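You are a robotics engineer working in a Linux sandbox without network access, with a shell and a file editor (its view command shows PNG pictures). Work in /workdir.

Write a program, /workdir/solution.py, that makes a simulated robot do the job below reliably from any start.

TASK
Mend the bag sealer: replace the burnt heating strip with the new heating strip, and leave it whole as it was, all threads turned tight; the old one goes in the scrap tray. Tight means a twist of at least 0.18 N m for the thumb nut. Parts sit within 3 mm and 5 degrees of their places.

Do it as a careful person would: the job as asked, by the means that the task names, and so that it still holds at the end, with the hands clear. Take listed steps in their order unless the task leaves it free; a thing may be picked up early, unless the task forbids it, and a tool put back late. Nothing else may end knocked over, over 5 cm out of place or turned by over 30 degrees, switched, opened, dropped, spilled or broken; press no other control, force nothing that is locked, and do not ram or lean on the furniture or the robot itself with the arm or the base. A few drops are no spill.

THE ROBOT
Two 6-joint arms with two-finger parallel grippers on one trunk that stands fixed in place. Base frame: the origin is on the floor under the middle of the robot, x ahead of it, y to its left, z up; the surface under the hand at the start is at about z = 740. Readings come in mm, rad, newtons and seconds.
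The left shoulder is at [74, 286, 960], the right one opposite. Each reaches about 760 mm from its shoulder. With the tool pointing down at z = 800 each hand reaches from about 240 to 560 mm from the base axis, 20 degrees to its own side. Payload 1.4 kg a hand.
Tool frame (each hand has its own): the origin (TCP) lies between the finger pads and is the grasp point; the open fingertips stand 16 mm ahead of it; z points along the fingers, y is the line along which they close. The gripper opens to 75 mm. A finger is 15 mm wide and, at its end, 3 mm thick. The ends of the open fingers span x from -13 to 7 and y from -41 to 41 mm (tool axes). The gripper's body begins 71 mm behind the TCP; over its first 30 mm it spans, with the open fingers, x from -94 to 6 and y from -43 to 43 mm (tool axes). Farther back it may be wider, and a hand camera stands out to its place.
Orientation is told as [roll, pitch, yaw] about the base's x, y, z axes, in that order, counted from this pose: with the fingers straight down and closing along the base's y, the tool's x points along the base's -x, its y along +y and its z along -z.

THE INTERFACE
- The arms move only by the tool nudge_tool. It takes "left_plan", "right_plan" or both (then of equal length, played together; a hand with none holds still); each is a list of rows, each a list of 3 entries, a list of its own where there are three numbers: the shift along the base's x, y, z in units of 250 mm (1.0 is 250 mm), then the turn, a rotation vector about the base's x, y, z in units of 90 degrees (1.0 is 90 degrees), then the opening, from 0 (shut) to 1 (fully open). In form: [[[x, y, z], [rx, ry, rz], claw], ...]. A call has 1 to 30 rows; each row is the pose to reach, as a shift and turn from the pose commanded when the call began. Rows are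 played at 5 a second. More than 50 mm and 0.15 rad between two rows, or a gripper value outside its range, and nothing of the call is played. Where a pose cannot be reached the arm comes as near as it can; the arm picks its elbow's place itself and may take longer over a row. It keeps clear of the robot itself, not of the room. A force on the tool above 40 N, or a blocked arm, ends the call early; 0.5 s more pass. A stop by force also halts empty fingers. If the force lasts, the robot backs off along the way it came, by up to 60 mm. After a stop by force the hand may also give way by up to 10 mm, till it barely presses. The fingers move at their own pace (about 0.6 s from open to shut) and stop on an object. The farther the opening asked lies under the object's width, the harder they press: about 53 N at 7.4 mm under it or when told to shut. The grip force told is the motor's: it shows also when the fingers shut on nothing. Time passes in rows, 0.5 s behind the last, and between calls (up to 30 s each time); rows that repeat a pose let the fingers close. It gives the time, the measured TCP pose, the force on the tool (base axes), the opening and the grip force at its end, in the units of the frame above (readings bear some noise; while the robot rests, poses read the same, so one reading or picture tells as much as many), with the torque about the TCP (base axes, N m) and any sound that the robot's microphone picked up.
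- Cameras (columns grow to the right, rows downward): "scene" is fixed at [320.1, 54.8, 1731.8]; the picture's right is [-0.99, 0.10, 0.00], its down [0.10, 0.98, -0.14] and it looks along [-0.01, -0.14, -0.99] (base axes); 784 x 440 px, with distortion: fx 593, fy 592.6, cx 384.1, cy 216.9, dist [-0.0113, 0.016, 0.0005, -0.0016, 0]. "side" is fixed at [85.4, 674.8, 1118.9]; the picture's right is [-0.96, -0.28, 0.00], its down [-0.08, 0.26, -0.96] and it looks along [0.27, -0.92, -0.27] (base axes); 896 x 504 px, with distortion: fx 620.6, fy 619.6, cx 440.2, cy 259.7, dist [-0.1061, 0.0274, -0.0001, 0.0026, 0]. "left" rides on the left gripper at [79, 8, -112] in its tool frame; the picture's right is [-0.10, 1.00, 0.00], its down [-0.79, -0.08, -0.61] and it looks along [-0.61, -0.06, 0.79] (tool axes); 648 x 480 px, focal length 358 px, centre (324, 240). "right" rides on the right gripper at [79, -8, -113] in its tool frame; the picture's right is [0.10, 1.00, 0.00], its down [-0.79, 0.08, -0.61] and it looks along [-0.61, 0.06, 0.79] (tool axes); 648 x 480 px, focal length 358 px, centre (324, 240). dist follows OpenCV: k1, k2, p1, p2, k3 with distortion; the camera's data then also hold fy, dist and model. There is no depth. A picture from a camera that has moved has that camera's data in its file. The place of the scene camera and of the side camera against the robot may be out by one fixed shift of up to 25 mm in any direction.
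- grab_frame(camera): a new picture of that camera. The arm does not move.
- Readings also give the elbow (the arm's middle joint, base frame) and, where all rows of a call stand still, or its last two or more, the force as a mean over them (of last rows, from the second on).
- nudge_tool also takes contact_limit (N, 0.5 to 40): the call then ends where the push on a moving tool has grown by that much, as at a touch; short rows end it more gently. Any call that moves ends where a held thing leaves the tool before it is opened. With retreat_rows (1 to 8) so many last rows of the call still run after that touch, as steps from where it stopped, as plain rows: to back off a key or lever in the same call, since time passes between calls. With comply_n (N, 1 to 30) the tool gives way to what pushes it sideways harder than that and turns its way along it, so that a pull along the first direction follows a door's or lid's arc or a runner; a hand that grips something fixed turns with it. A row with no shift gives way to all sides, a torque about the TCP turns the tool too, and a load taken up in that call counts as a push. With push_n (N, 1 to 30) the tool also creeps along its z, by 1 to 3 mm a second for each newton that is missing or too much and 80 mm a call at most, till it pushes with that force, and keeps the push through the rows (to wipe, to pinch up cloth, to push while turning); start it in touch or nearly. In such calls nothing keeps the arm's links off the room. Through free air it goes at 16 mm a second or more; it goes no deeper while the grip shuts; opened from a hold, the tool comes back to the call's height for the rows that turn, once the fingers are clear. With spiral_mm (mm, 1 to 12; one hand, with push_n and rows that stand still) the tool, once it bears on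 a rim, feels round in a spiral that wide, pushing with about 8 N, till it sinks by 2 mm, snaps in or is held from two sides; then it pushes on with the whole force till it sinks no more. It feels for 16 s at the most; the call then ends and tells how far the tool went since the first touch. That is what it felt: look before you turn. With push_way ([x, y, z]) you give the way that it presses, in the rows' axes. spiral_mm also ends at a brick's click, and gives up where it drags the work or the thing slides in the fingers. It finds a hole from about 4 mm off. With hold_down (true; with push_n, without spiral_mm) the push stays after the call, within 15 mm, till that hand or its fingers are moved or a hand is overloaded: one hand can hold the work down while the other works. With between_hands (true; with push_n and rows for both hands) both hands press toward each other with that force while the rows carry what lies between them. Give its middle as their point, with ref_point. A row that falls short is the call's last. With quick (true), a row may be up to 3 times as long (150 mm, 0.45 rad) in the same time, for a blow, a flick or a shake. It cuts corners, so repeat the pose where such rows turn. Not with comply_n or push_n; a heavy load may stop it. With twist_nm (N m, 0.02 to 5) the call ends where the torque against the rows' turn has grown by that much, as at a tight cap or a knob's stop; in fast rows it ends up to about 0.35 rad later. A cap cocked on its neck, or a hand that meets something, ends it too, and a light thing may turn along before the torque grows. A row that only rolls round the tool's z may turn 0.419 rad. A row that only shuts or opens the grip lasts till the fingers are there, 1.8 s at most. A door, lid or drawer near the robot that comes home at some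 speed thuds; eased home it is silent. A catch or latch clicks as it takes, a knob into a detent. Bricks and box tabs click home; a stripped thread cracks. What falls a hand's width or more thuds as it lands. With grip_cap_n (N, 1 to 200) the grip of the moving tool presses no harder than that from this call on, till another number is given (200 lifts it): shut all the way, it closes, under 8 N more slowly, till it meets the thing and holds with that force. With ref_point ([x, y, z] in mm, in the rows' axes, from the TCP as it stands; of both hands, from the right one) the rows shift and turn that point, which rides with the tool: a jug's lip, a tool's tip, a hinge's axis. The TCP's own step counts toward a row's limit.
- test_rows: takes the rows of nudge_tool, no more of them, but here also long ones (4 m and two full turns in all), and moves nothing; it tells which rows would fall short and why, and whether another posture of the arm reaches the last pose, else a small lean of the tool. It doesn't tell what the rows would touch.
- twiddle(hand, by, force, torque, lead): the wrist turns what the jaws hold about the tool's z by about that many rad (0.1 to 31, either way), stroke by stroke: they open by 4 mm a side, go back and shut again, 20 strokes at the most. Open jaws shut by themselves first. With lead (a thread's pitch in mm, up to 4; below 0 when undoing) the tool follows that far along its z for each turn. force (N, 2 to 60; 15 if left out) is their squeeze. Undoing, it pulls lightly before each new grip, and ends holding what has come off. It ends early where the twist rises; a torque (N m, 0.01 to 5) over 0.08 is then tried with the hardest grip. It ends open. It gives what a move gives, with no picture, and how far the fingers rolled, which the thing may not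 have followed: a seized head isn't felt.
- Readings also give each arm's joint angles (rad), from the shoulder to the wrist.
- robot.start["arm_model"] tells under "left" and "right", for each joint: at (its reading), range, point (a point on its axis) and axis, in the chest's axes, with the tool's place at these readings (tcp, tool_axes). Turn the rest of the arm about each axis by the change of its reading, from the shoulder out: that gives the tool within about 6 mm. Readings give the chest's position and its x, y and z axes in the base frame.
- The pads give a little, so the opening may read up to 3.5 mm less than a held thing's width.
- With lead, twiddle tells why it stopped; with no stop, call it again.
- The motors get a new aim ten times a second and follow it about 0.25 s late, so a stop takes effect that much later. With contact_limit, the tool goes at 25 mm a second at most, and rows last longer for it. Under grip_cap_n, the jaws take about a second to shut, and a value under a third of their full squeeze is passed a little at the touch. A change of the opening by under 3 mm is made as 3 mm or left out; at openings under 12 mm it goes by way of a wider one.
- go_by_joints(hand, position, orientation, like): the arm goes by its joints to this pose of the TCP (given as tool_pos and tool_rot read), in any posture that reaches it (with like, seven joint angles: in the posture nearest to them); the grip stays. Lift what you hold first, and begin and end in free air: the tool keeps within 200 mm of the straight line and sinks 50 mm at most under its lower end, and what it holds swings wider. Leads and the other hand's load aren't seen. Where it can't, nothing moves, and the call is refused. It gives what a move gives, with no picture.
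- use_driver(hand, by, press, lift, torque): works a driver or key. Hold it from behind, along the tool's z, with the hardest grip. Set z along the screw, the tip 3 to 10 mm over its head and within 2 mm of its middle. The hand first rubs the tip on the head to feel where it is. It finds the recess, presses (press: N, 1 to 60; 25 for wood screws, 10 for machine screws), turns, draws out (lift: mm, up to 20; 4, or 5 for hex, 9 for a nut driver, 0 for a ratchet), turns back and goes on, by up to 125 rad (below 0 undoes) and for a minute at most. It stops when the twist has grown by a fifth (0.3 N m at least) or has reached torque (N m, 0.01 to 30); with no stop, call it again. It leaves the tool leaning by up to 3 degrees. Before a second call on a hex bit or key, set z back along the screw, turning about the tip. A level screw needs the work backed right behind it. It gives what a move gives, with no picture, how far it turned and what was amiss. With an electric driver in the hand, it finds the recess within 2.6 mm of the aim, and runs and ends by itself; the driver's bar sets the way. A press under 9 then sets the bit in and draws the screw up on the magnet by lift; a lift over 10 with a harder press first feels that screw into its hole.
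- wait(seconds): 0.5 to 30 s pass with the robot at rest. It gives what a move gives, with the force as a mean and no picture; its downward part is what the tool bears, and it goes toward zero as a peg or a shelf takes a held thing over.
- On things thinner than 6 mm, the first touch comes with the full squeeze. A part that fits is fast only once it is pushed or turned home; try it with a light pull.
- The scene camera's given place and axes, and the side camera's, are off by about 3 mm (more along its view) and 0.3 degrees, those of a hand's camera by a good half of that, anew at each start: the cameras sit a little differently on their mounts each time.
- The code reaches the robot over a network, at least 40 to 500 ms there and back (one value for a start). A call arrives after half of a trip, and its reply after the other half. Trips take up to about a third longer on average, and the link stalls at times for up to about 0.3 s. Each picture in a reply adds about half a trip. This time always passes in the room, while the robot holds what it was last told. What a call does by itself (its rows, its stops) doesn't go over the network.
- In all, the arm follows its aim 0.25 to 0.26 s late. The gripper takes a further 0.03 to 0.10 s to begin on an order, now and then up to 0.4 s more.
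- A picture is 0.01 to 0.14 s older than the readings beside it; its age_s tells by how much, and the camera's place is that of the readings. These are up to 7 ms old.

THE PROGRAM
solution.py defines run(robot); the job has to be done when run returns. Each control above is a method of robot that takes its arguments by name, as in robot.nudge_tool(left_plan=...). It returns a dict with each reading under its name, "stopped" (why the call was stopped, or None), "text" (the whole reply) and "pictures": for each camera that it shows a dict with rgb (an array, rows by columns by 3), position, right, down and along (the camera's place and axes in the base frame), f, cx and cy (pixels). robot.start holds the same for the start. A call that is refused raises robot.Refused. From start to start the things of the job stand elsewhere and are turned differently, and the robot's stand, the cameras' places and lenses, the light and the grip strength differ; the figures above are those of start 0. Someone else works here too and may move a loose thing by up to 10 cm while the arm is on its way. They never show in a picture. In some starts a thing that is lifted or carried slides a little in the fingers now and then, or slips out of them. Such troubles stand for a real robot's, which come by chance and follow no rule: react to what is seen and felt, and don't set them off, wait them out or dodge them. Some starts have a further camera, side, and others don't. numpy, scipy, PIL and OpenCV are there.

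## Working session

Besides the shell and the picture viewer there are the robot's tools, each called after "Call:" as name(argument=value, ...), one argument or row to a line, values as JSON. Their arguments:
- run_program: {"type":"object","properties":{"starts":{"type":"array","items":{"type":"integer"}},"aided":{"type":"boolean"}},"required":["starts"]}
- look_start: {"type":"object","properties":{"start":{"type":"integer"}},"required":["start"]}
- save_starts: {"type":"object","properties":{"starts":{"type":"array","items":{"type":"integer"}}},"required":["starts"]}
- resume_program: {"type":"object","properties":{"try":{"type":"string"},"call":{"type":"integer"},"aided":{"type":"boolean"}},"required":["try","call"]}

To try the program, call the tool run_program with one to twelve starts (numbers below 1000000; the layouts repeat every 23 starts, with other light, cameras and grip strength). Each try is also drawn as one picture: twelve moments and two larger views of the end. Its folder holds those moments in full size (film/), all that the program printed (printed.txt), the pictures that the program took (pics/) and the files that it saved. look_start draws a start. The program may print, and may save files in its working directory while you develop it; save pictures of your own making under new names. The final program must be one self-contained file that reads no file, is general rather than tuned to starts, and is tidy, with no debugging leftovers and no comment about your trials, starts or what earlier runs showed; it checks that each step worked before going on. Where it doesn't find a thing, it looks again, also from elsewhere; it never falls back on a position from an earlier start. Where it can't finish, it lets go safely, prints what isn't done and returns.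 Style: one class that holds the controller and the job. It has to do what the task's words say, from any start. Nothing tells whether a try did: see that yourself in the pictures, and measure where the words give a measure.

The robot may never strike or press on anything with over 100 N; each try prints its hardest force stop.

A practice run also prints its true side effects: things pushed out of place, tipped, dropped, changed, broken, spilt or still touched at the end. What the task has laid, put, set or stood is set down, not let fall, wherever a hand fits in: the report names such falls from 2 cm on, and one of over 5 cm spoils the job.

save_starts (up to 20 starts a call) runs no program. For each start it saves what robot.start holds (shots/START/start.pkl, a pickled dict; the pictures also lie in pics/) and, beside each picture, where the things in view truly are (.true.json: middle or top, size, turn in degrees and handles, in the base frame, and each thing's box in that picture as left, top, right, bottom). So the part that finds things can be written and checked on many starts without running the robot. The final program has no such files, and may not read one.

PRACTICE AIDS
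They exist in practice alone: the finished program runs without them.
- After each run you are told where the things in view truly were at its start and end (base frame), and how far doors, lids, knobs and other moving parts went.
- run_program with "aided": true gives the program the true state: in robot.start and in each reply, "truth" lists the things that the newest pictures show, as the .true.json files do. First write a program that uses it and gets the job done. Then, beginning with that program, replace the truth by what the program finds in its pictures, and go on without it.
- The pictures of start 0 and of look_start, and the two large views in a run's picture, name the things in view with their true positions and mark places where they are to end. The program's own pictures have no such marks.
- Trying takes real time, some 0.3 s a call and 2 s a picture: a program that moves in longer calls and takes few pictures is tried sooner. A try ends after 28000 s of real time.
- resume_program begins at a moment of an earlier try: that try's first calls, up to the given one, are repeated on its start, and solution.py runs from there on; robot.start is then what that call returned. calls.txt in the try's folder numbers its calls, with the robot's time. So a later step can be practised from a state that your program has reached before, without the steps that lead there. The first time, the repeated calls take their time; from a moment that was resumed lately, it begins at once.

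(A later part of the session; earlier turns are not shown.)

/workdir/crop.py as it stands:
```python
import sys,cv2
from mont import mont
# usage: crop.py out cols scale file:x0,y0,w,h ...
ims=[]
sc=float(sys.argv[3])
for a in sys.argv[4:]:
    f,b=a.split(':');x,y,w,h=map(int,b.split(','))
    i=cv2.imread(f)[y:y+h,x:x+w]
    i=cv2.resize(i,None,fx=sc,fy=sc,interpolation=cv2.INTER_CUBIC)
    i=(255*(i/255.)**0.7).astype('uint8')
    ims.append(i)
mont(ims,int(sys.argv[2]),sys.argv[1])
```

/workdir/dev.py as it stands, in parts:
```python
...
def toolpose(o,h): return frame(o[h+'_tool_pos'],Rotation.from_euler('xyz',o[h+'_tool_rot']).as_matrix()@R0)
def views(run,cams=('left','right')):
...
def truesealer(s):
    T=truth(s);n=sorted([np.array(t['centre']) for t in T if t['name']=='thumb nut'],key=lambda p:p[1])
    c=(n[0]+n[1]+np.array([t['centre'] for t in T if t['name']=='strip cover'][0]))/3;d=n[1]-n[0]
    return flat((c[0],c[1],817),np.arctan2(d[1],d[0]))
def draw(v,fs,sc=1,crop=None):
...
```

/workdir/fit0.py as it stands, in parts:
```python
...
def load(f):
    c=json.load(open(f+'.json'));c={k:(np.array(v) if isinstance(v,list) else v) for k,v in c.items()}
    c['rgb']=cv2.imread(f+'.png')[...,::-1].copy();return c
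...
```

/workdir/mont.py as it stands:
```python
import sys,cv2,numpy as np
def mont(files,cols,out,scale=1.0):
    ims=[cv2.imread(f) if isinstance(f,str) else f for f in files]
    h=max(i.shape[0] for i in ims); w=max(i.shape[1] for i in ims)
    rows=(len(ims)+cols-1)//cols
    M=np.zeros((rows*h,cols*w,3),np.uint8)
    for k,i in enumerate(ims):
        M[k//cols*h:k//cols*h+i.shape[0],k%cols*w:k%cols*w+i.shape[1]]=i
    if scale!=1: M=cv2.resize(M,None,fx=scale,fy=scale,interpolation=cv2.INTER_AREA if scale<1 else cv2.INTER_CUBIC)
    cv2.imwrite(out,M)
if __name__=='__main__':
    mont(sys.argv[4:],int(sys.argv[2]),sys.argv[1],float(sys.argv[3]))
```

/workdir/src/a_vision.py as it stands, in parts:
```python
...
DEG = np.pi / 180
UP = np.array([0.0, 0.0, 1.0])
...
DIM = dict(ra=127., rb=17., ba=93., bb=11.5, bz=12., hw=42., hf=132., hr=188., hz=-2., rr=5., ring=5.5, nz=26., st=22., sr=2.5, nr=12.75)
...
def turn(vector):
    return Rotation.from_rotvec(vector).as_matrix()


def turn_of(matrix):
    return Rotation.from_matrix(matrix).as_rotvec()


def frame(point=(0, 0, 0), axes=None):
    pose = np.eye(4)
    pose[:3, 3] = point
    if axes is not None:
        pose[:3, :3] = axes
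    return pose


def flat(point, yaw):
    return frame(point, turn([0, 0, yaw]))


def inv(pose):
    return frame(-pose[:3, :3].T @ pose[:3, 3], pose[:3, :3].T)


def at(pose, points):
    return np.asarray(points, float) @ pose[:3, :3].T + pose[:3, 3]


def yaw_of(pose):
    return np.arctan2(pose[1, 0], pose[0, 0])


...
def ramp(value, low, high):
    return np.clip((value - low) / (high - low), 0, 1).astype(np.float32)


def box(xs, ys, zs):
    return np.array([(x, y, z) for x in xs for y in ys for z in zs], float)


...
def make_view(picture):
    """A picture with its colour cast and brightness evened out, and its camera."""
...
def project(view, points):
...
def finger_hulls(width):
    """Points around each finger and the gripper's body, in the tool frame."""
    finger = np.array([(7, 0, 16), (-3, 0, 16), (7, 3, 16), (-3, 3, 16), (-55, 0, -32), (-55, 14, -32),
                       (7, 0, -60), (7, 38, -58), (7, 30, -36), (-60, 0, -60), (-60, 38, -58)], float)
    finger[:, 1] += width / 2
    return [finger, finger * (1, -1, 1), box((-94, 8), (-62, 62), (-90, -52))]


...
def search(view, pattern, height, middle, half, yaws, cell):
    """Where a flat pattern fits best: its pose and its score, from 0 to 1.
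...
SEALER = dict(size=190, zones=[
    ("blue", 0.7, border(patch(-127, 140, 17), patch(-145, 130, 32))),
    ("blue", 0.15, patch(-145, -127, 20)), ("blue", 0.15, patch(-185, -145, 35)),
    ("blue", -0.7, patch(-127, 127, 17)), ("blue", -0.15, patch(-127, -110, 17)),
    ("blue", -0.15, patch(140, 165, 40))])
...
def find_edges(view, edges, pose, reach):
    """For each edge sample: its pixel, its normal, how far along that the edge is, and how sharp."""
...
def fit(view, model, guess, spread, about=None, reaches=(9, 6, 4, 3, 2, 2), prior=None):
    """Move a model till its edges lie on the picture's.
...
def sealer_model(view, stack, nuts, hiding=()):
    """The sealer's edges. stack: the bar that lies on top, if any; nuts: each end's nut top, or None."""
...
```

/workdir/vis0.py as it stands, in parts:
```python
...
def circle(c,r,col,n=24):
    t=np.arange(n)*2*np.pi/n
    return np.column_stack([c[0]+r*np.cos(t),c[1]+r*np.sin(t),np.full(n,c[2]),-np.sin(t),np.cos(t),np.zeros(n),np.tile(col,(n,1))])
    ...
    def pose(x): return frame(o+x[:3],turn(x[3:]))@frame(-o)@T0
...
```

View /workdir/v/a.png

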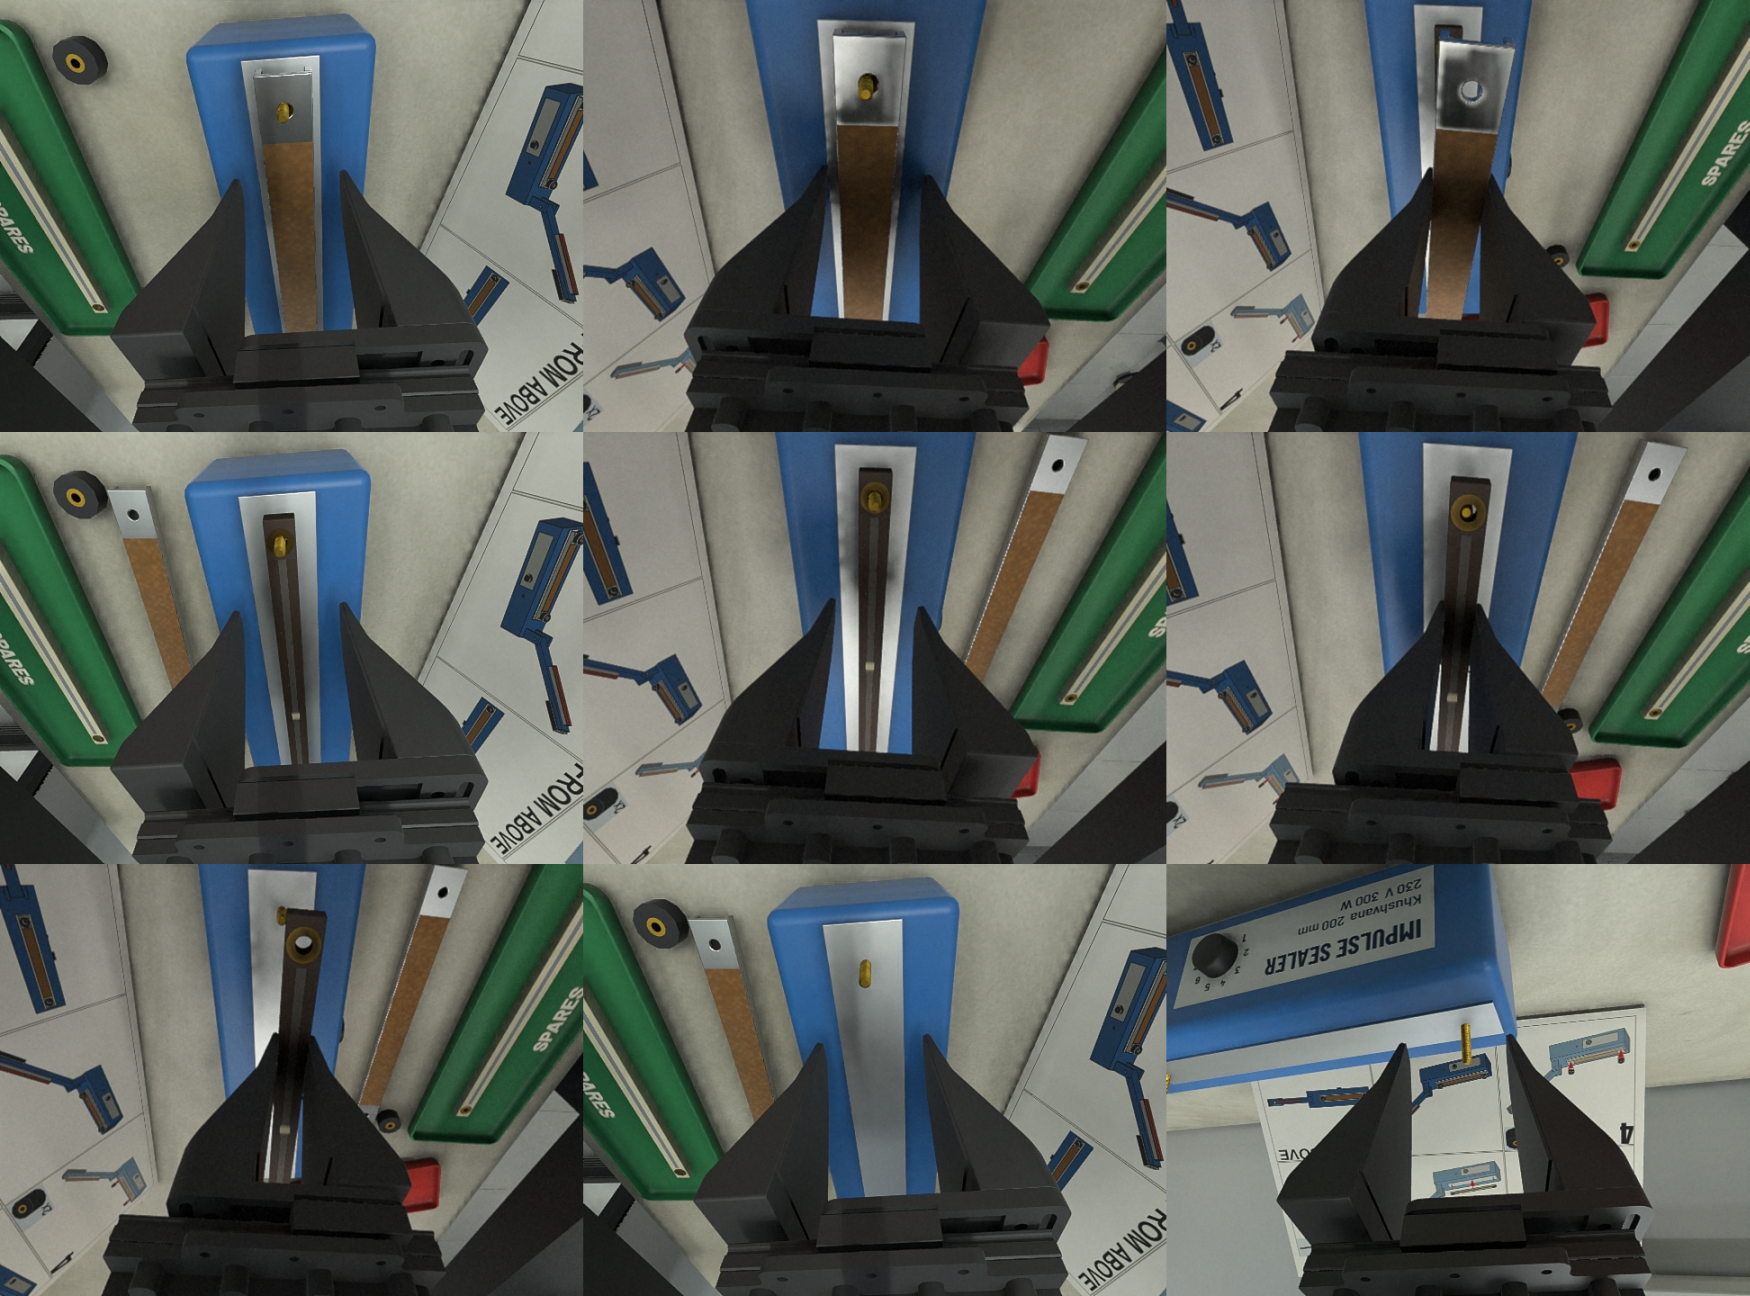

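```bash
cd /workdir && cat > t2.py <<'EOF'
exec(open('dev.py').read())
# joint calibration of DIM
data=[]
P={(s,i):(p,ab) for s,i,p,ab in pickle.load(open('t1.pkl','rb'))}
for s in (4,8,9,13,16,17):
    for v in views(f'008_start{s}'):
        if (s,v.i) in P: data.append([v,'cover',{1:26,-1:26},*P[s,v.i]])
S=truesealer(2)
for v in views('007_start2'):
    i=v.i+127
    k={160:'cover',162:'cover',167:'cover',170:'cover',188:'strip',191:'strip',195:'strip',198:'strip',209:None,211:None}
    print(v.i,end=' ')
print()
import os
print(open('runs/007_start2/calls.txt').read()[-1500:])
EOF
python t2.py | tail -50
```

```text
132 247.6 s grab_frame
133 250.8 s nudge_tool
134 254.2 s nudge_tool
135 255.4 s nudge_tool
136 255.5 s grab_frame
137 257.2 s nudge_tool
138 258.2 s nudge_tool
139 258.3 s grab_frame
140 259.8 s nudge_tool
141 259.9 s grab_frame
142 262.5 s nudge_tool
143 262.6 s grab_frame
144 263.9 s nudge_tool
145 264.0 s grab_frame
146 265.6 s nudge_tool
147 267.3 s nudge_tool
148 269.6 s nudge_tool
149 270.8 s nudge_tool
150 272.1 s nudge_tool
151 272.1 s grab_frame
152 273.8 s nudge_tool
153 275.6 s nudge_tool
154 277.9 s nudge_tool
155 279.1 s nudge_tool
156 279.2 s grab_frame
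157 282.5 s nudge_tool
158 282.6 s grab_frame
159 285.9 s nudge_tool
160 287.9 s nudge_tool
161 289.1 s nudge_tool
162 289.2 s grab_frame
163 290.9 s nudge_tool
164 291.9 s nudge_tool
165 292.0 s grab_frame
166 293.2 s nudge_tool
167 293.3 s grab_frame
168 296.0 s nudge_tool
169 296.1 s grab_frame
170 297.4 s nudge_tool
171 297.4 s grab_frame
172 299.5 s nudge_tool
173 301.7 s nudge_tool
174 303.0 s nudge_tool
175 303.1 s grab_frame
176 306.4 s nudge_tool
177 306.5 s grab_frame
178 309.8 s nudge_tool
179 309.9 s grab_frame
180 310.0 s grab_frame
```

```bash
cd /workdir && cat > t2.py <<'EOF'
exec(open('dev.py').read())
data=[]
P={(s,i):(p,ab) for s,i,p,ab in pickle.load(open('t1.pkl','rb'))}
for s in (4,8,9,13,16,17):
    for v in views(f'008_start{s}'):
        if (s,v.i) in P: v.s=s; data.append([v,'cover',{1:26,-1:26},*P[s,v.i]])
S=truesealer(2)
V=list(views('007_start2'))
for k,st in {0:'cover',1:'cover',2:'cover',3:'cover',8:'strip',9:'strip',10:'strip',11:'strip',15:None,16:None}.items():
    v=V[k];v.s=2
    G,sc=search(v,SEALER,817,S[:3,3],25,yaw_of(S)+np.arange(-10,10.1,1)*DEG,2)
    ab=at(inv(G),v.tool[:3,3])*[1,0,0]
    data.append([v,st,{1:None,-1:None},fit(v,sealer_model(v,st,{1:None,-1:None}),G,(5,5,5,.06,.06,.06),ab).pose,ab])
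names=[k for k in DIM if k not in('nr','st')]
for it in range(6):
    H=np.eye(len(names))/3**2;g=np.zeros(len(names));n=0;sh=[]
    for d in data:
        v,st,nuts,G,ab=d
        m=sealer_model(v,st,nuts)
        f=fit(v,m,G,(5,5,5,.06,.06,.06),ab,reaches=(6,4,3,3));d[3]=f.pose;sh.append(f.share)
        if f.share<.5 or f.count<80: continue
        n+=1
        _,nor,_,_,_=find_edges(v,f.edges,f.pose,3)
        def px(pose):
            e=np.vstack([x for x,_ in m(pose)])
            if len(e)!=len(nor): return None
            p=at(pose,e[:,:3]);return (project(v,p)*nor).sum(1)+e[:,9]*v.focal[0]/np.maximum(at(inv(v.pose),p)[:,2],1)
        b=px(f.pose)
        if b is None: continue
        J=[(px(f.pose@frame(e[:3],turn(e[3:])))-b)/1e-5 for e in np.eye(6)*1e-5]
        for k in names:
            DIM[k]+=1e-5;p=px(f.pose);DIM[k]-=1e-5
            if p is None: DIM[k]-=1e-5;p=2*b-px(f.pose);DIM[k]+=1e-5
            J.append((p-b)/1e-5)
        J=np.array(J).T;w=f.shown*ramp(f.sharp,3,10)/(1+(f.miss/1.0)**2)**2
        A=J.T@(J*w[:,None]);r=J.T@(w*f.miss);A[:6,:6]+=np.eye(6)*1e-3
        K=A[6:,:6]@np.linalg.inv(A[:6,:6]);H+=A[6:,6:]-K@A[:6,6:];g+=r[6:]-K@r[:6]
    dd=-np.linalg.solve(H,g)
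    for k,x in zip(names,dd): DIM[k]+=x*1.3
    print(n,len(data),round(np.median(sh),2),{k:round(float(DIM[k]),2) for k in names})
print(np.round(np.sqrt(np.diag(np.linalg.inv(H))),2));print(np.round(sh,2))
pickle.dump([(d[0].s,d[0].i,d[0].hand,d[0].q,d[0].tool,d[0].pose,d[3],x) for d,x in zip(data,sh)],open('t2.pkl','wb'))
EOF
python t2.py
```

```text
115 117 0.9 {'ra': 126.12, 'rb': 17.05, 'ba': 92.74, 'bb': 11.58, 'bz': 12.25, 'hw': 42.41, 'hf': 131.97, 'hr': 188.0, 'hz': -2.25, 'rr': 5.43, 'ring': 5.29, 'nz': 26.28, 'sr': 2.38}
115 117 0.97 {'ra': 126.04, 'rb': 17.04, 'ba': 92.7, 'bb': 11.57, 'bz': 12.29, 'hw': 42.54, 'hf': 132.05, 'hr': 188.0, 'hz': -2.02, 'rr': 6.09, 'ring': 5.29, 'nz': 26.39, 'sr': 2.36}
115 117 0.97 {'ra': 126.02, 'rb': 17.03, 'ba': 92.7, 'bb': 11.56, 'bz': 12.29, 'hw': 42.51, 'hf': 132.01, 'hr': 188.0, 'hz': -2.13, 'rr': 5.95, 'ring': 5.29, 'nz': 26.4, 'sr': 2.35}
115 117 0.97 {'ra': 126.01, 'rb': 17.03, 'ba': 92.7, 'bb': 11.56, 'bz': 12.3, 'hw': 42.52, 'hf': 132.01, 'hr': 188.0, 'hz': -2.12, 'rr': 6.01, 'ring': 5.28, 'nz': 26.41, 'sr': 2.35}
115 117 0.97 {'ra': 126.02, 'rb': 17.04, 'ba': 92.7, 'bb': 11.56, 'bz': 12.29, 'hw': 42.55, 'hf': 132.03, 'hr': 188.0, 'hz': -2.09, 'rr': 6.12, 'ring': 5.29, 'nz': 26.41, 'sr': 2.35}
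115 117 0.97 {'ra': 126.02, 'rb': 17.04, 'ba': 92.7, 'bb': 11.56, 'bz': 12.3, 'hw': 42.55, 'hf': 132.03, 'hr': 188.0, 'hz': -2.1, 'rr': 6.07, 'ring': 5.29, 'nz': 26.42, 'sr': 2.35}
[0.05 0.03 0.04 0.02 0.04 0.12 0.12 3.   0.3  0.65 0.01 0.06 0.04]
[0.97 0.97 0.99 0.93 0.99 0.99 1.   0.88 1.   0.97 0.99 0.64 1.   0.62
 0.61 1.   1.   1.   0.92 0.99 1.   0.99 1.   0.88 1.   0.89 0.88 0.99
 0.9  0.91 1.   0.27 1.   0.59 0.5  1.   0.97 0.97 0.89 1.   0.96 0.97
 0.83 0.83 1.   0.99 0.89 0.98 0.97 1.   0.53 0.97 0.84 1.   1.   1.
 0.99 1.   1.   0.9  0.83 0.99 1.   0.65 1.   0.7  0.99 0.73 0.67 0.84
 0.97 0.98 0.96 1.   0.9  0.98 0.83 0.83 1.   1.   0.96 0.71 0.6  1.
 0.61 0.53 1.   0.75 0.94 0.92 0.99 0.96 0.97 0.93 0.82 0.82 0.99 0.55
 0.99 0.99 1.   0.62 0.8  1.   1.   1.   0.86 0.9  0.42 0.77 0.72 1.
 1.   0.84 0.8  1.   1.  ]
```

```bash
cd /workdir && cat kin.py && python -c "
import pickle;d=pickle.load(open('shots/4/start.pkl','rb'));print(d['arm_model']);print(d.keys())"
```

```text
import pickle,json,glob,numpy as np
from scipy.spatial.transform import Rotation as Rot
from scipy.optimize import least_squares
def truth(s):
    th={}
    for f in glob.glob(f'shots/{s}/pics/*.true.json'):
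        for t in json.load(open(f))['things']:
            if 'centre' in t: th[(t['name'],tuple(t['centre']))]=t
    return list(th.values())
def fk(m,q):
    R=np.eye(3);t=np.zeros(3)
    for a,p,q0,qi in zip(m['axis'],m['point'],m['at'],q):
        a=np.array(a,float);p=np.array(p,float)
        if not a.any(): continue
        Ri=Rot.from_rotvec(a/np.linalg.norm(a)*(qi-q0)).as_matrix()
        t=t+R@(p-Ri@p);R=R@Ri
    return R@np.array(m['tcp'])+t+[0,0,960],R@np.array(m['tool_axes']).T
if __name__=='__main__':
    d=pickle.load(open('shots/0/start.pkl','rb'))
    m=d['arm_model']['right']
    P=np.array(m['point'])
    print(np.linalg.norm(P[3]-P[1]),np.linalg.norm(P[4]-P[3]))
    for q in ([0,0,0,1.57,1.57,1.57,0],[0,1.3,0,0.25,1.57,1.57,0],[0,1.3,0,0.035,1.57,1.57,0]):
        print(q,*[np.round(x,2).tolist() for x in fk(m,q)])
    for s in range(23):
        T=truth(s)
        n=sorted([t['centre'] for t in T if t['name']=='thumb nut'],key=lambda c:c[1])
        c=[t['centre'] for t in T if t['name']=='strip cover'][0]
        st=[t['centre'] for t in T if t['name']=='new heating strip'][0]
        sc=[t['centre'] for t in T if t['name']=='scrap tray'][0]
        f=lambda p:'%3d/%3d'%(np.hypot(p[0]-60,p[1]-300),np.hypot(p[0]-60,p[1]+300))
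        print(s,'L/R  rear',f(n[0]),'front',f(n[1]),'cover',f(c),'new',f(st),'scrap',f(sc))
{'left': {'at': [0.69499, 0.15184, 0.0, 1.48789, 1.50168, 1.57481, 0.6929], 'range': [[-2.58309, 3.01942], [-1.53589, 2.05949], [0.0, 0.0], [0.03491, 3.05433], [-1.53589, 1.53589], [0.03491, 3.10669], [-2.05949, 2.05949]], 'point': [[60.0, 300.0, -40.9], [75.3, 287.2, 0.0], [75.3, 287.2, 0.0], [106.0, 261.6, 261.0], [296.9, 102.4, 303.9], [327.3, 77.2, 229.9], [297.1, 102.6, 194.6]], 'axis': [[0.0, 0.0, -1.0], [0.6403, 0.7681, 0.0], [0.0, 0.0, 0.0], [0.6403, 0.7681, 0.0], [0.6403, 0.7681, 0.0], [0.7681, -0.6403, 0.0001], [-0.0026, -0.0031, 1.0]], 'slides': [False, False, False, False, False, False, False], 'tcp': [253.4, 103.0, 63.5], 'tool_axes': [[-1.0, 0.002, -0.0026], [0.002, 1.0, 0.0031], [0.0026, 0.0031, -1.0]]}, 'right': {'at': [0.50388, 0.21031, 0.0, 1.51477, 1.41581, 1.57394, 0.50353], 'range': [[-2.58309, 3.01942], [-1.53589, 2.05949], [0.0, 0.0], [0.03491, 3.05433], [-1.53589, 1.53589], [0.03491, 3.10669], [-2.05949, 2.05949]], 'point': [[60.0, -300.0, -40.9], [77.5, -290.3, 0.0], [77.5, -290.3, 0.0], [125.8, -263.7, 258.2], [345.9, -142.4, 279.8], [380.5, -123.3, 205.8], [346.0, -142.5, 170.5]], 'axis': [[0.0, 0.0, 1.0], [-0.4828, 0.8757, 0.0], [0.0, 0.0, 0.0], [-0.4828, 0.8757, 0.0], [-0.4828, 0.8757, 0.0], [-0.8757, -0.4828, -0.0006], [0.0021, -0.0025, -1.0]], 'slides': [False, False, False, False, False, False, False], 'tcp': [302.3, -142.8, 39.4], 'tool_axes': [[-1.0, -0.0004, -0.0021], [-0.0003, 1.0, -0.0025], [0.0021, -0.0025, -1.0]]}}
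dict_keys(['stopped', 'text', 'time', 'left_tool_pos', 'left_tool_rot', 'left_force', 'left_moment', 'left_grip_width', 'left_finger_force', 'left_joint angles', 'left_elbow', 'right_tool_pos', 'right_tool_rot', 'right_force', 'right_moment', 'right_grip_width', 'right_finger_force', 'right_joint angles', 'right_elbow', 'chest position', 'chest axes', 'pictures', 'arm_model'])
```

```bash
cd /workdir && cat > t3.py <<'EOF'
exec(open('dev.py').read())
from scipy.optimize import least_squares
Dt=[d for d in pickle.load(open('t2.pkl','rb')) if d[-1]>.8 and d[0]!=2]
def screws(h,T):
    s=1 if h=='left' else -1
    R=T[:3,:3];z=R[:,2];W=T[:3,3]-166.4*z-43.8*R[:,0];B=np.array([60,300*s,960.]);w=W-B
    az=np.arctan2(w[1],w[0]);e=np.array([np.cos(az),np.sin(az),0]);n=np.array([-e[1],e[0],0])
    pit=np.arctan2(z@e,z[2])%(2*np.pi)
    r=w@e-20-74*np.sin(pit);u=w[2]-74*np.cos(pit);L=np.hypot(r,u)
    b=np.arccos((L*L-264**2-252.2**2)/(2*264*252.2));q1=np.arctan2(r,u)-np.arctan2(252.2*np.sin(b),264+252.2*np.cos(b))
    S=B+20*e;E=S+264*(np.sin(q1)*e+np.cos(q1)*UP);P=S+r*e+u*UP
    a5=np.cos(pit)*e-np.sin(pit)*UP
    return [(B,UP),(S,n),(E,n),(P,n),(W,a5),(W,z)]
def bend(h,T,d):
    M=np.eye(4)
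    for (p,a),x in zip(screws(h,T),d):
        R=turn(a*x);M=M@frame(p-R@p,R)
    return M
def grav(h,T):
    sc=screws(h,T);hand=at(T,(-40,0,-110))
    ms=[(1.0,(sc[1][0]+sc[2][0])/2,1),(0.8,(sc[2][0]+sc[3][0])/2,2),(.5,sc[4][0],3),(1.,hand,5)]
    return np.array([sum(m*np.cross(c-p,[0,0,-9.8e-3])@a for m,c,k in ms if k>=j) for j,(p,a) in enumerate(sc)])
for useg in (0,1):
  allr=[]
  for s in (4,8,9,13,16,17):
    S0=truesealer(s);ds=[d for d in Dt if d[0]==s]
    def res(x,raw=False):
        S=flat((*(S0[:2,3]+x[:2]),817),yaw_of(S0)+x[2]*DEG);out=[]
        for _,i,h,q,T,C,F,sh in ds:
            k=3+15*(h=='left');d=x[k:k+6]*DEG+useg*x[k+12:k+15].repeat([2,1,3])*grav(h,T)*DEG*[0,1,1,1,1,1]
            Ct=bend(h,T,d)@C@frame(x[k+6:k+9],turn(x[k+9:k+12]*DEG))
            Tm=S@inv(F)@C   # measured true camera
            tip=at(inv(C)@T,(0,0,16))
            out.append(np.r_[at(Ct,tip)-at(Tm,tip),turn_of(Ct[:3,:3]@Tm[:3,:3].T)/DEG])
        if raw: return np.array(out)
        return np.r_[(np.array(out)/[.5,.5,.5,.2,.2,.2]).ravel(),x/np.r_[.4,.4,.2,([2]*6+[1.7]*3+[.17]*3+[1]*3)*2]]
    r0=res(np.zeros(33),1);f=least_squares(res,np.zeros(33),loss='soft_l1');r=res(f.x,1);allr.append(r)
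    print(s,len(ds),'before',r0.std(0).round(1),np.abs(r0.mean(0)).round(1),'after',r.std(0).round(2))
    for k in(3,18): print('     off',f.x[k:k+6].round(1),'mount',f.x[k+6:k+9].round(1),f.x[k+9:k+12].round(2),'g',f.x[k+12:k+15].round(2))
  print(np.vstack(allr).std(0).round(2))
EOF
python t3.py
```

```text
4 16 before [1.7 1.8 1.4 2.  0.4 1. ] [0.5 2.6 0.4 1.  0.8 1.3] after [0.6  1.74 0.66 0.3  0.16 0.15]
     off [ 0.8  0.6 -0.8  0.7  2.4 -0.4] mount [ 0.3 -0.5 -2.2] [ 0.22 -0.1  -0.09] g [-0. -0. -0.]
     off [-0.9 -0.2  0.3 -0.2 -2.1 -3.2] mount [-0.1  0.1  1.5] [0.01 0.03 0.01] g [0. 0. 0.]
8 14 before [ 1.7 11.4  3.8  1.3  2.8  3.9] [3.6 0.7 0.2 1.5 0.6 2.7] after [1.28 3.28 1.93 0.33 0.31 0.2 ]
     off [-0.3 -2.2  1.9 -1.2  0.2  4.7] mount [ 2.1 -6.5  0.8] [0.15 0.16 0.09] g [-0.  0. -0.]
     off [ 2.3  4.1 -4.5  6.9 -0.5 -2.4] mount [-2.1  3.9 -0.7] [ 0.13 -0.04 -0.  ] g [0. 0. 0.]
9 16 before [1.3 4.2 2.6 1.3 0.3 0.7] [1.  1.9 0.4 0.1 0.7 0.5] after [0.33 3.35 0.74 0.28 0.23 0.11]
     off [ 0.2 -0.1  0.1 -0.4  0.7 -0.2] mount [ 2.7 -0.2 -3. ] [ 0.02 -0.14 -0.17] g [-0.  0.  0.]
     off [-0.9  0.5 -0.2  0.3 -1.6  0.8] mount [2.1 0.8 1.4] [0.18 0.08 0.03] g [0. 0. 0.]
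13 13 before [1.3 4.2 0.4 0.5 0.4 1.9] [1.7 1.  0.9 0.3 0.1 1.7] after [0.53 3.08 0.35 0.19 0.13 0.08]
     off [-0.1  0.1  0.  -0.2  0.   2.8] mount [ 1.2  0.6 -1.7] [0.08 0.11 0.06] g [ 0. -0.  0.]
     off [-0.8 -0.9  0.8 -0.4 -0.9 -2.5] mount [ 2.5 -1.6  0.1] [ 0.18  0.04 -0.02] g [0. 0. 0.]
16 13 before [2.2 4.  2.3 0.2 1.4 0.8] [0.7 1.7 1.3 0.4 1.5 0.2] after [0.93 2.4  0.98 0.3  0.22 0.22]
     off [ 0.3 -2.5  2.4 -2.2  0.3  0.8] mount [ 1.4 -4.6  2. ] [0.24 0.12 0.06] g [ 0.  0. -0.]
     off [ 1.2  1.1 -0.5  1.1  0.8 -0.5] mount [0.7 3.  0.2] [0.06 0.08 0.04] g [0. 0. 0.]
17 17 before [2.9 7.  2.1 0.8 0.7 2.8] [2.1 3.2 0.  0.5 1.1 1.5] after [0.44 5.35 1.19 0.19 0.21 0.22]
     off [ 0.2 -1.8  1.7 -2.   0.7  4.3] mount [ 1.5 -4.6  0.4] [0.12 0.04 0.01] g [ 0. -0. -0.]
     off [-0.   0.4 -0.5 -0.5 -0.4 -1.5] mount [-1.  -0.1  2.2] [ 0.15 -0.03 -0.01] g [0. 0. 0.]
[0.74 3.53 1.1  0.27 0.22 0.17]
4 16 before [1.7 1.8 1.4 2.  0.4 1. ] [0.5 2.6 0.4 1.  0.8 1.3] after [0.54 1.77 0.24 0.24 0.13 0.14]
     off [ 0.8  0.4 -3.   1.   2.4 -0.6] mount [ 0.4 -2.  -0.4] [ 0.19 -0.02 -0.03] g [0.03 0.36 0.45]
     off [-0.8 -1.3 -0.8 -0.1 -2.2 -3.4] mount [-0.  -0.2  1.7] [-0.    0.03  0.01] g [0.1  0.22 0.28]
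8 14 before [ 1.7 11.4  3.8  1.3  2.8  3.9] [3.6 0.7 0.2 1.5 0.6 2.7] after [0.97 3.18 0.68 0.28 0.3  0.2 ]
     off [-0.3 -6.5  0.8 -1.   0.4  4.7] mount [ 2.2 -8.5  3. ] [0.06 0.22 0.11] g [0.4  0.22 0.64]
     off [ 2.1  7.  -7.6  7.6 -0.5 -2.5] mount [-0.7  3.  -0.2] [ 0.06 -0.11 -0.07] g [-0.25  0.4   0.76]
9 16 before [1.3 4.2 2.6 1.3 0.3 0.7] [1.  1.9 0.4 0.1 0.7 0.5] after [0.43 3.28 0.29 0.27 0.21 0.1 ]
     off [ 0.3 -1.5  0.2 -0.1  0.8 -0.2] mount [ 2.5 -2.  -1.1] [-0.01 -0.06 -0.09] g [ 0.13 -0.04  0.55]
     off [-1.   0.9 -0.9  0.4 -1.6  0.7] mount [2.6 0.  2.6] [0.1  0.11 0.04] g [-0.05  0.08  0.6 ]
13 13 before [1.3 4.2 0.4 0.5 0.4 1.9] [1.7 1.  0.9 0.3 0.1 1.7] after [0.46 3.04 0.23 0.17 0.12 0.08]
     off [-0.1 -0.6  0.7  0.   0.1  2.8] mount [ 1.1 -0.7 -0.5] [0.03 0.14 0.08] g [ 0.06 -0.19  0.62]
     off [-0.9  0.  -0.3 -0.7 -0.9 -2.5] mount [ 2.8 -1.3  0.1] [ 0.17  0.06 -0.01] g [-0.09  0.27  0.43]
16 13 before [2.2 4.  2.3 0.2 1.4 0.8] [0.7 1.7 1.3 0.4 1.5 0.2] after [0.92 2.4  0.68 0.3  0.21 0.22]
     off [ 0.3 -4.5  3.4 -2.   0.4  0.8] mount [ 1.5 -6.2  3.6] [0.14 0.16 0.07] g [ 0.22 -0.25  0.78]
     off [ 1.2  2.1 -0.5  1.2  0.7 -0.5] mount [0.5 2.5 0.5] [0.07 0.02 0.  ] g [-0.09 -0.07  0.57]
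17 17 before [2.9 7.  2.1 0.8 0.7 2.8] [2.1 3.2 0.  0.5 1.1 1.5] after [0.5  5.1  0.33 0.2  0.24 0.22]
     off [ 0.3 -5.6  4.9 -2.   0.6  4.5] mount [ 1.7 -7.3  2.8] [ 0.11 -0.02 -0.03] g [ 0.31 -0.5   0.76]
     off [-0.3 -1.6  0.  -0.5 -0.4 -1.6] mount [-1.  -1.7  4.2] [ 0.13 -0.    0.01] g [0.13 0.04 0.24]
[0.67 3.42 0.44 0.25 0.21 0.17]
```

```bash
cd /workdir && cat >> t3.py <<'EOF'
for d,a,b in zip(ds,r0,r):
    print(d[1],d[2],(d[3]/DEG).round(0)[[0,1,3,4,5,6]],at(inv(S0),d[4][:3,3]).round(),a.round(1),b.round(1))
EOF
python t3.py | tail -17
```

```text
6 right [27. 35. 76. 55. 90. -0.] [-110.    2.   88.] [ 5.2 -4.5 -1.9 -1.5  1.6  4. ] [-0.1 -1.1  0.3 -0.1  0.  -0.2]
8 right [27. 37. 80. 48. 90. -0.] [-108.   -1.   56.] [ 4.8 -3.6 -2.4 -1.3  1.6  4.2] [-0.4 -0.1 -0.3  0.2  0.1  0. ]
10 right [ 27.  39.  76.  54.  80. -45.] [-108.   -2.   55.] [ 5.4  0.5 -2.1 -0.6  1.4  4.2] [-0.6 -0.2 -0.5  0.   0.3  0. ]
12 right [ 27.  37.  79.  53. 101.  45.] [-108.    1.   54.] [ 1.7 -4.3 -2.  -1.9  2.4  4. ] [ 0.4  1.6  0.1 -0.2  0.1 -0.2]
14 right [ 27.  25. 103.  23.  91.   0.] [-108.    1.   50.] [ 5.5 -3.4 -4.  -2.2  0.5  3.6] [ 0.4  0.2  0.2  0.3 -0.7 -0.3]
16 right [26. 54. 49. 76. 90. -0.] [-108.   -1.   60.] [ 5.  -4.4  0.2 -0.3  2.3  4.3] [ 0.2 -0.6 -0.1 -0.1  0.5  0. ]
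18 right [ 36.  53.  53.  74.  90. -60.] [-64.  -0.  48.] [ 4.1 10.7 -0.4 -0.5  1.9  4.4] [ 0.5  7.5  0.4  0.  -0.   0.2]
20 right [ 36.  53.  54.  72.  90. -60.] [-63.  -1.  45.] [ 3.9  9.8 -0.4 -0.5  1.9  4.4] [ 0.3  6.6  0.4  0.1 -0.   0.2]
22 right [ 27.  39.  75.  58.  72. -68.] [-88.  -1.  54.] [ 4.3  1.3 -1.8 -0.1  0.8  4.2] [-0.8 -1.  -0.6  0.1  0.   0.1]
29 left [27. 29. 85. 52. 90.  0.] [108.   3.  90.] [-0.9  4.6  1.5  0.4  0.4 -1.2] [ 0.2  0.5  0.1  0.1 -0.1  0.1]
31 left [27. 32. 87. 46. 90.  0.] [105.  -4.  58.] [-1.   4.2  1.5  0.4  0.5 -1.3] [ 0.2  0.  -0.   0.1  0.   0.1]
33 left [ 27.  32.  88.  49. 100.  45.] [108.   0.  51.] [-3.3  2.3  1.8  0.4  0.8 -1.3] [ 0.  -0.6  0.4 -0.   0.   0.1]
37 left [ 27.  20. 109.  21.  90.  -0.] [108.  -0.  52.] [-1.4  9.4 -1.  -0.   0.  -2. ] [ 0.4  4.9 -0.7 -0.7 -0.3 -0.7]
39 left [27. 45. 66. 68. 90. -0.] [108.   0.  56.] [-1.9  3.6  3.   0.1  0.6 -1.4] [-1.2 -0.3 -0.1  0.2  0.1 -0.1]
41 left [ 36.  50.  59.  72.  90. -48.] [64. -1. 54.] [ 1.5  2.5  3.2 -0.1  0.7 -1.4] [ 0.  -0.4  0.1 -0.   0.1 -0.1]
43 left [ 36.  50.  60.  70.  90. -48.] [62.  0. 47.] [ 1.8  2.1  3.  -0.1  0.7 -1.4] [ 0.3 -0.8 -0.1 -0.1  0.  -0.1]
45 left [ 27.  33.  87.  49.  73. -55.] [86.  1. 49.] [ 0.7 23.5  1.5 -0.1  0.3 -1.2] [-0.8 19.7  0.1 -0.   0.1  0.1]
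```

```bash
cd /workdir && sed -i "s/^DIM = .*/DIM = dict(ra=126., rb=17., ba=92.7, bb=11.56, bz=12.3, hw=42.5, hf=132., hr=188., hz=-2., rr=6., ring=5.3, nz=26.4, st=22., sr=2.35, nr=12.75)/" src/a_vision.py && cat > t4.py <<'EOF'
exec(open('dev.py').read())
P={(d[0],d[1]):d[6] for d in pickle.load(open('t2.pkl','rb'))}
ims=[]
for v in views('008_start17'):
    if v.i in(18,45,37):
        f=fit(v,sealer_model(v,'cover',{1:26,-1:26}),P[17,v.i],(5,5,5,.06,.06,.06),reaches=(2,));ims.append(draw(v,[f]))
mont(ims,3,'v/a.png',.9)
EOF
python t4.py
```

```text
(no output)
```

View /workdir/v/a.png

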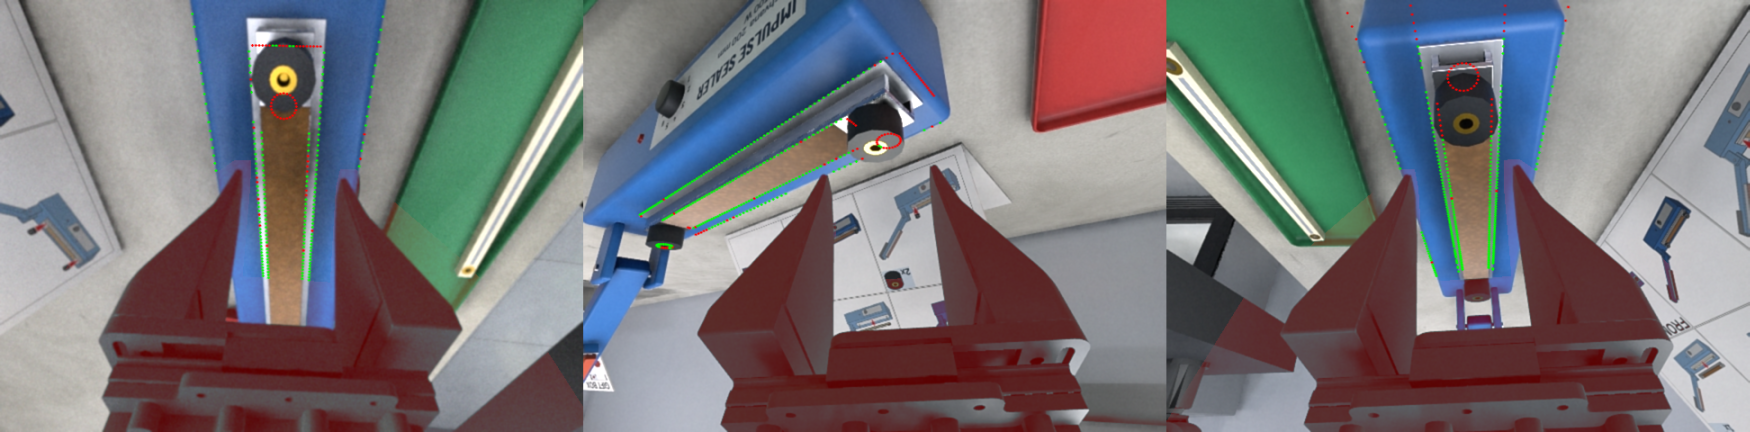

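```bash
cd /workdir && cat > t5.py <<'EOF'
exec(open('dev.py').read())
ims=[]
for s,cam in ((0,'side'),(2,'side'),(4,'side'),(4,'scene')):
    d=pickle.load(open(f'shots/{s}/start.pkl','rb'))
    if cam not in d['pictures']: continue
    v=make_view(d['pictures'][cam]);T=toolpose(d,'left');sc=3
    im=cv2.resize(d['pictures'][cam]['rgb'][...,::-1],None,fx=sc,fy=sc,interpolation=cv2.INTER_CUBIC)
    for pts,c in ((box((-94,8),(-62,62),(-110,-52)),(0,255,0)),(box((55,105),(-17,33),(-140,-90)),(0,0,255)),(np.vstack(finger_hulls(75)[:2]),(255,255,0)),(np.array([(-44,0,-166.4),(-44,0,-240)]),(255,0,255))):
        for p in project(v,at(T,pts))*sc: cv2.circle(im,(int(p[0]),int(p[1])),3,c,-1)
    c=project(v,at(T,(0,0,-110)))*sc;x=int(max(0,c[0]-330));y=int(max(0,c[1]-400));ims.append(im[y:y+760,x:x+600])
mont(ims,4,'v/a.png',.75)
EOF
python t5.py
```

```text
(no output)
```

View /workdir/v/a.png

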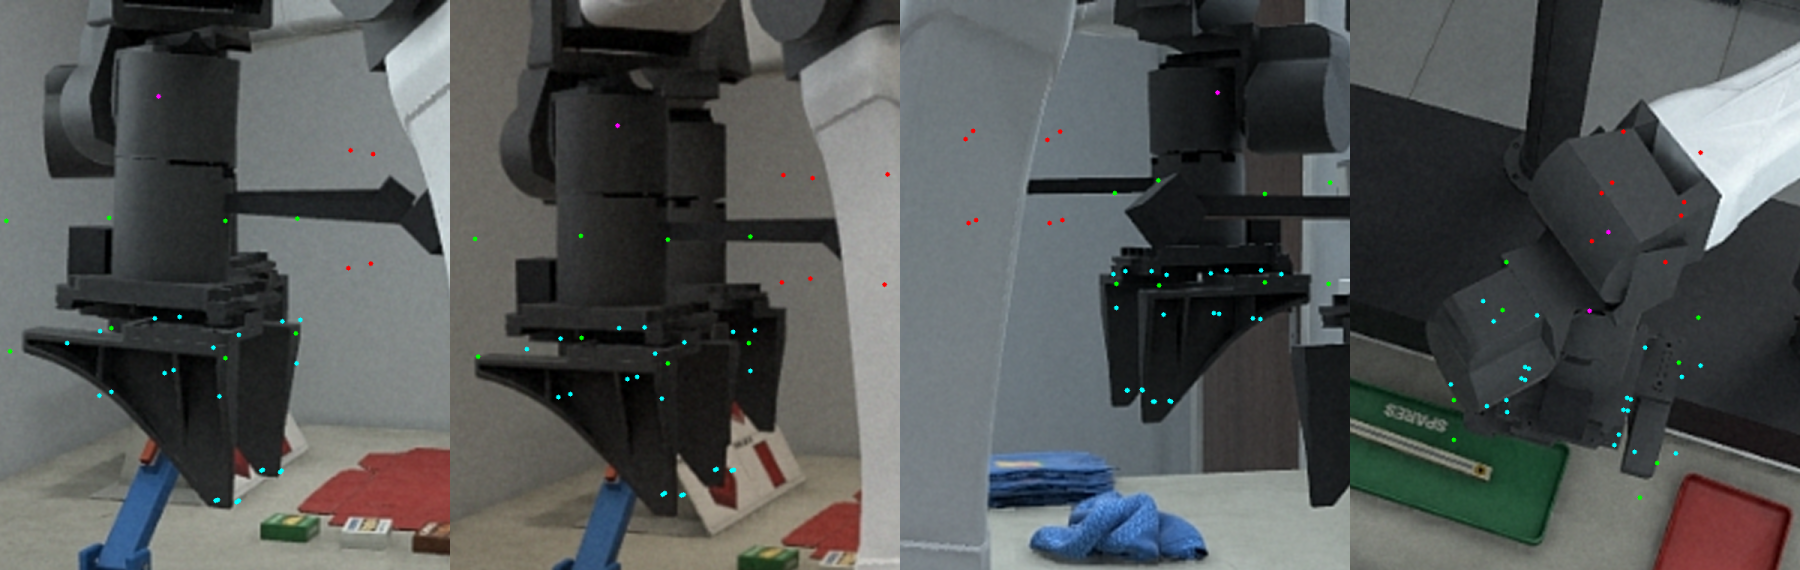

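```bash
cd /workdir
P=runs/007_start2/pics; python crop.py v/a.png 4 3.2 $P/209_left.png:20,10,140,140 $P/209_left.png:10,230,140,140 $P/204_right.png:90,20,140,140 $P/176_right.png:270,20,140,140 runs/008_start17/pics/$(ls runs/008_start17/pics | grep 'right.png' | sed -n 8p):480,200,140,140 runs/008_start4/pics/021_right.png:508,160,140,140 runs/008_start17/pics/$(ls runs/008_start17/pics | grep 'left.png' | tail -1):0,30,140,140 runs/008_start4/pics/021_right.png:260,140,140,140
```

```text
(no output)
```

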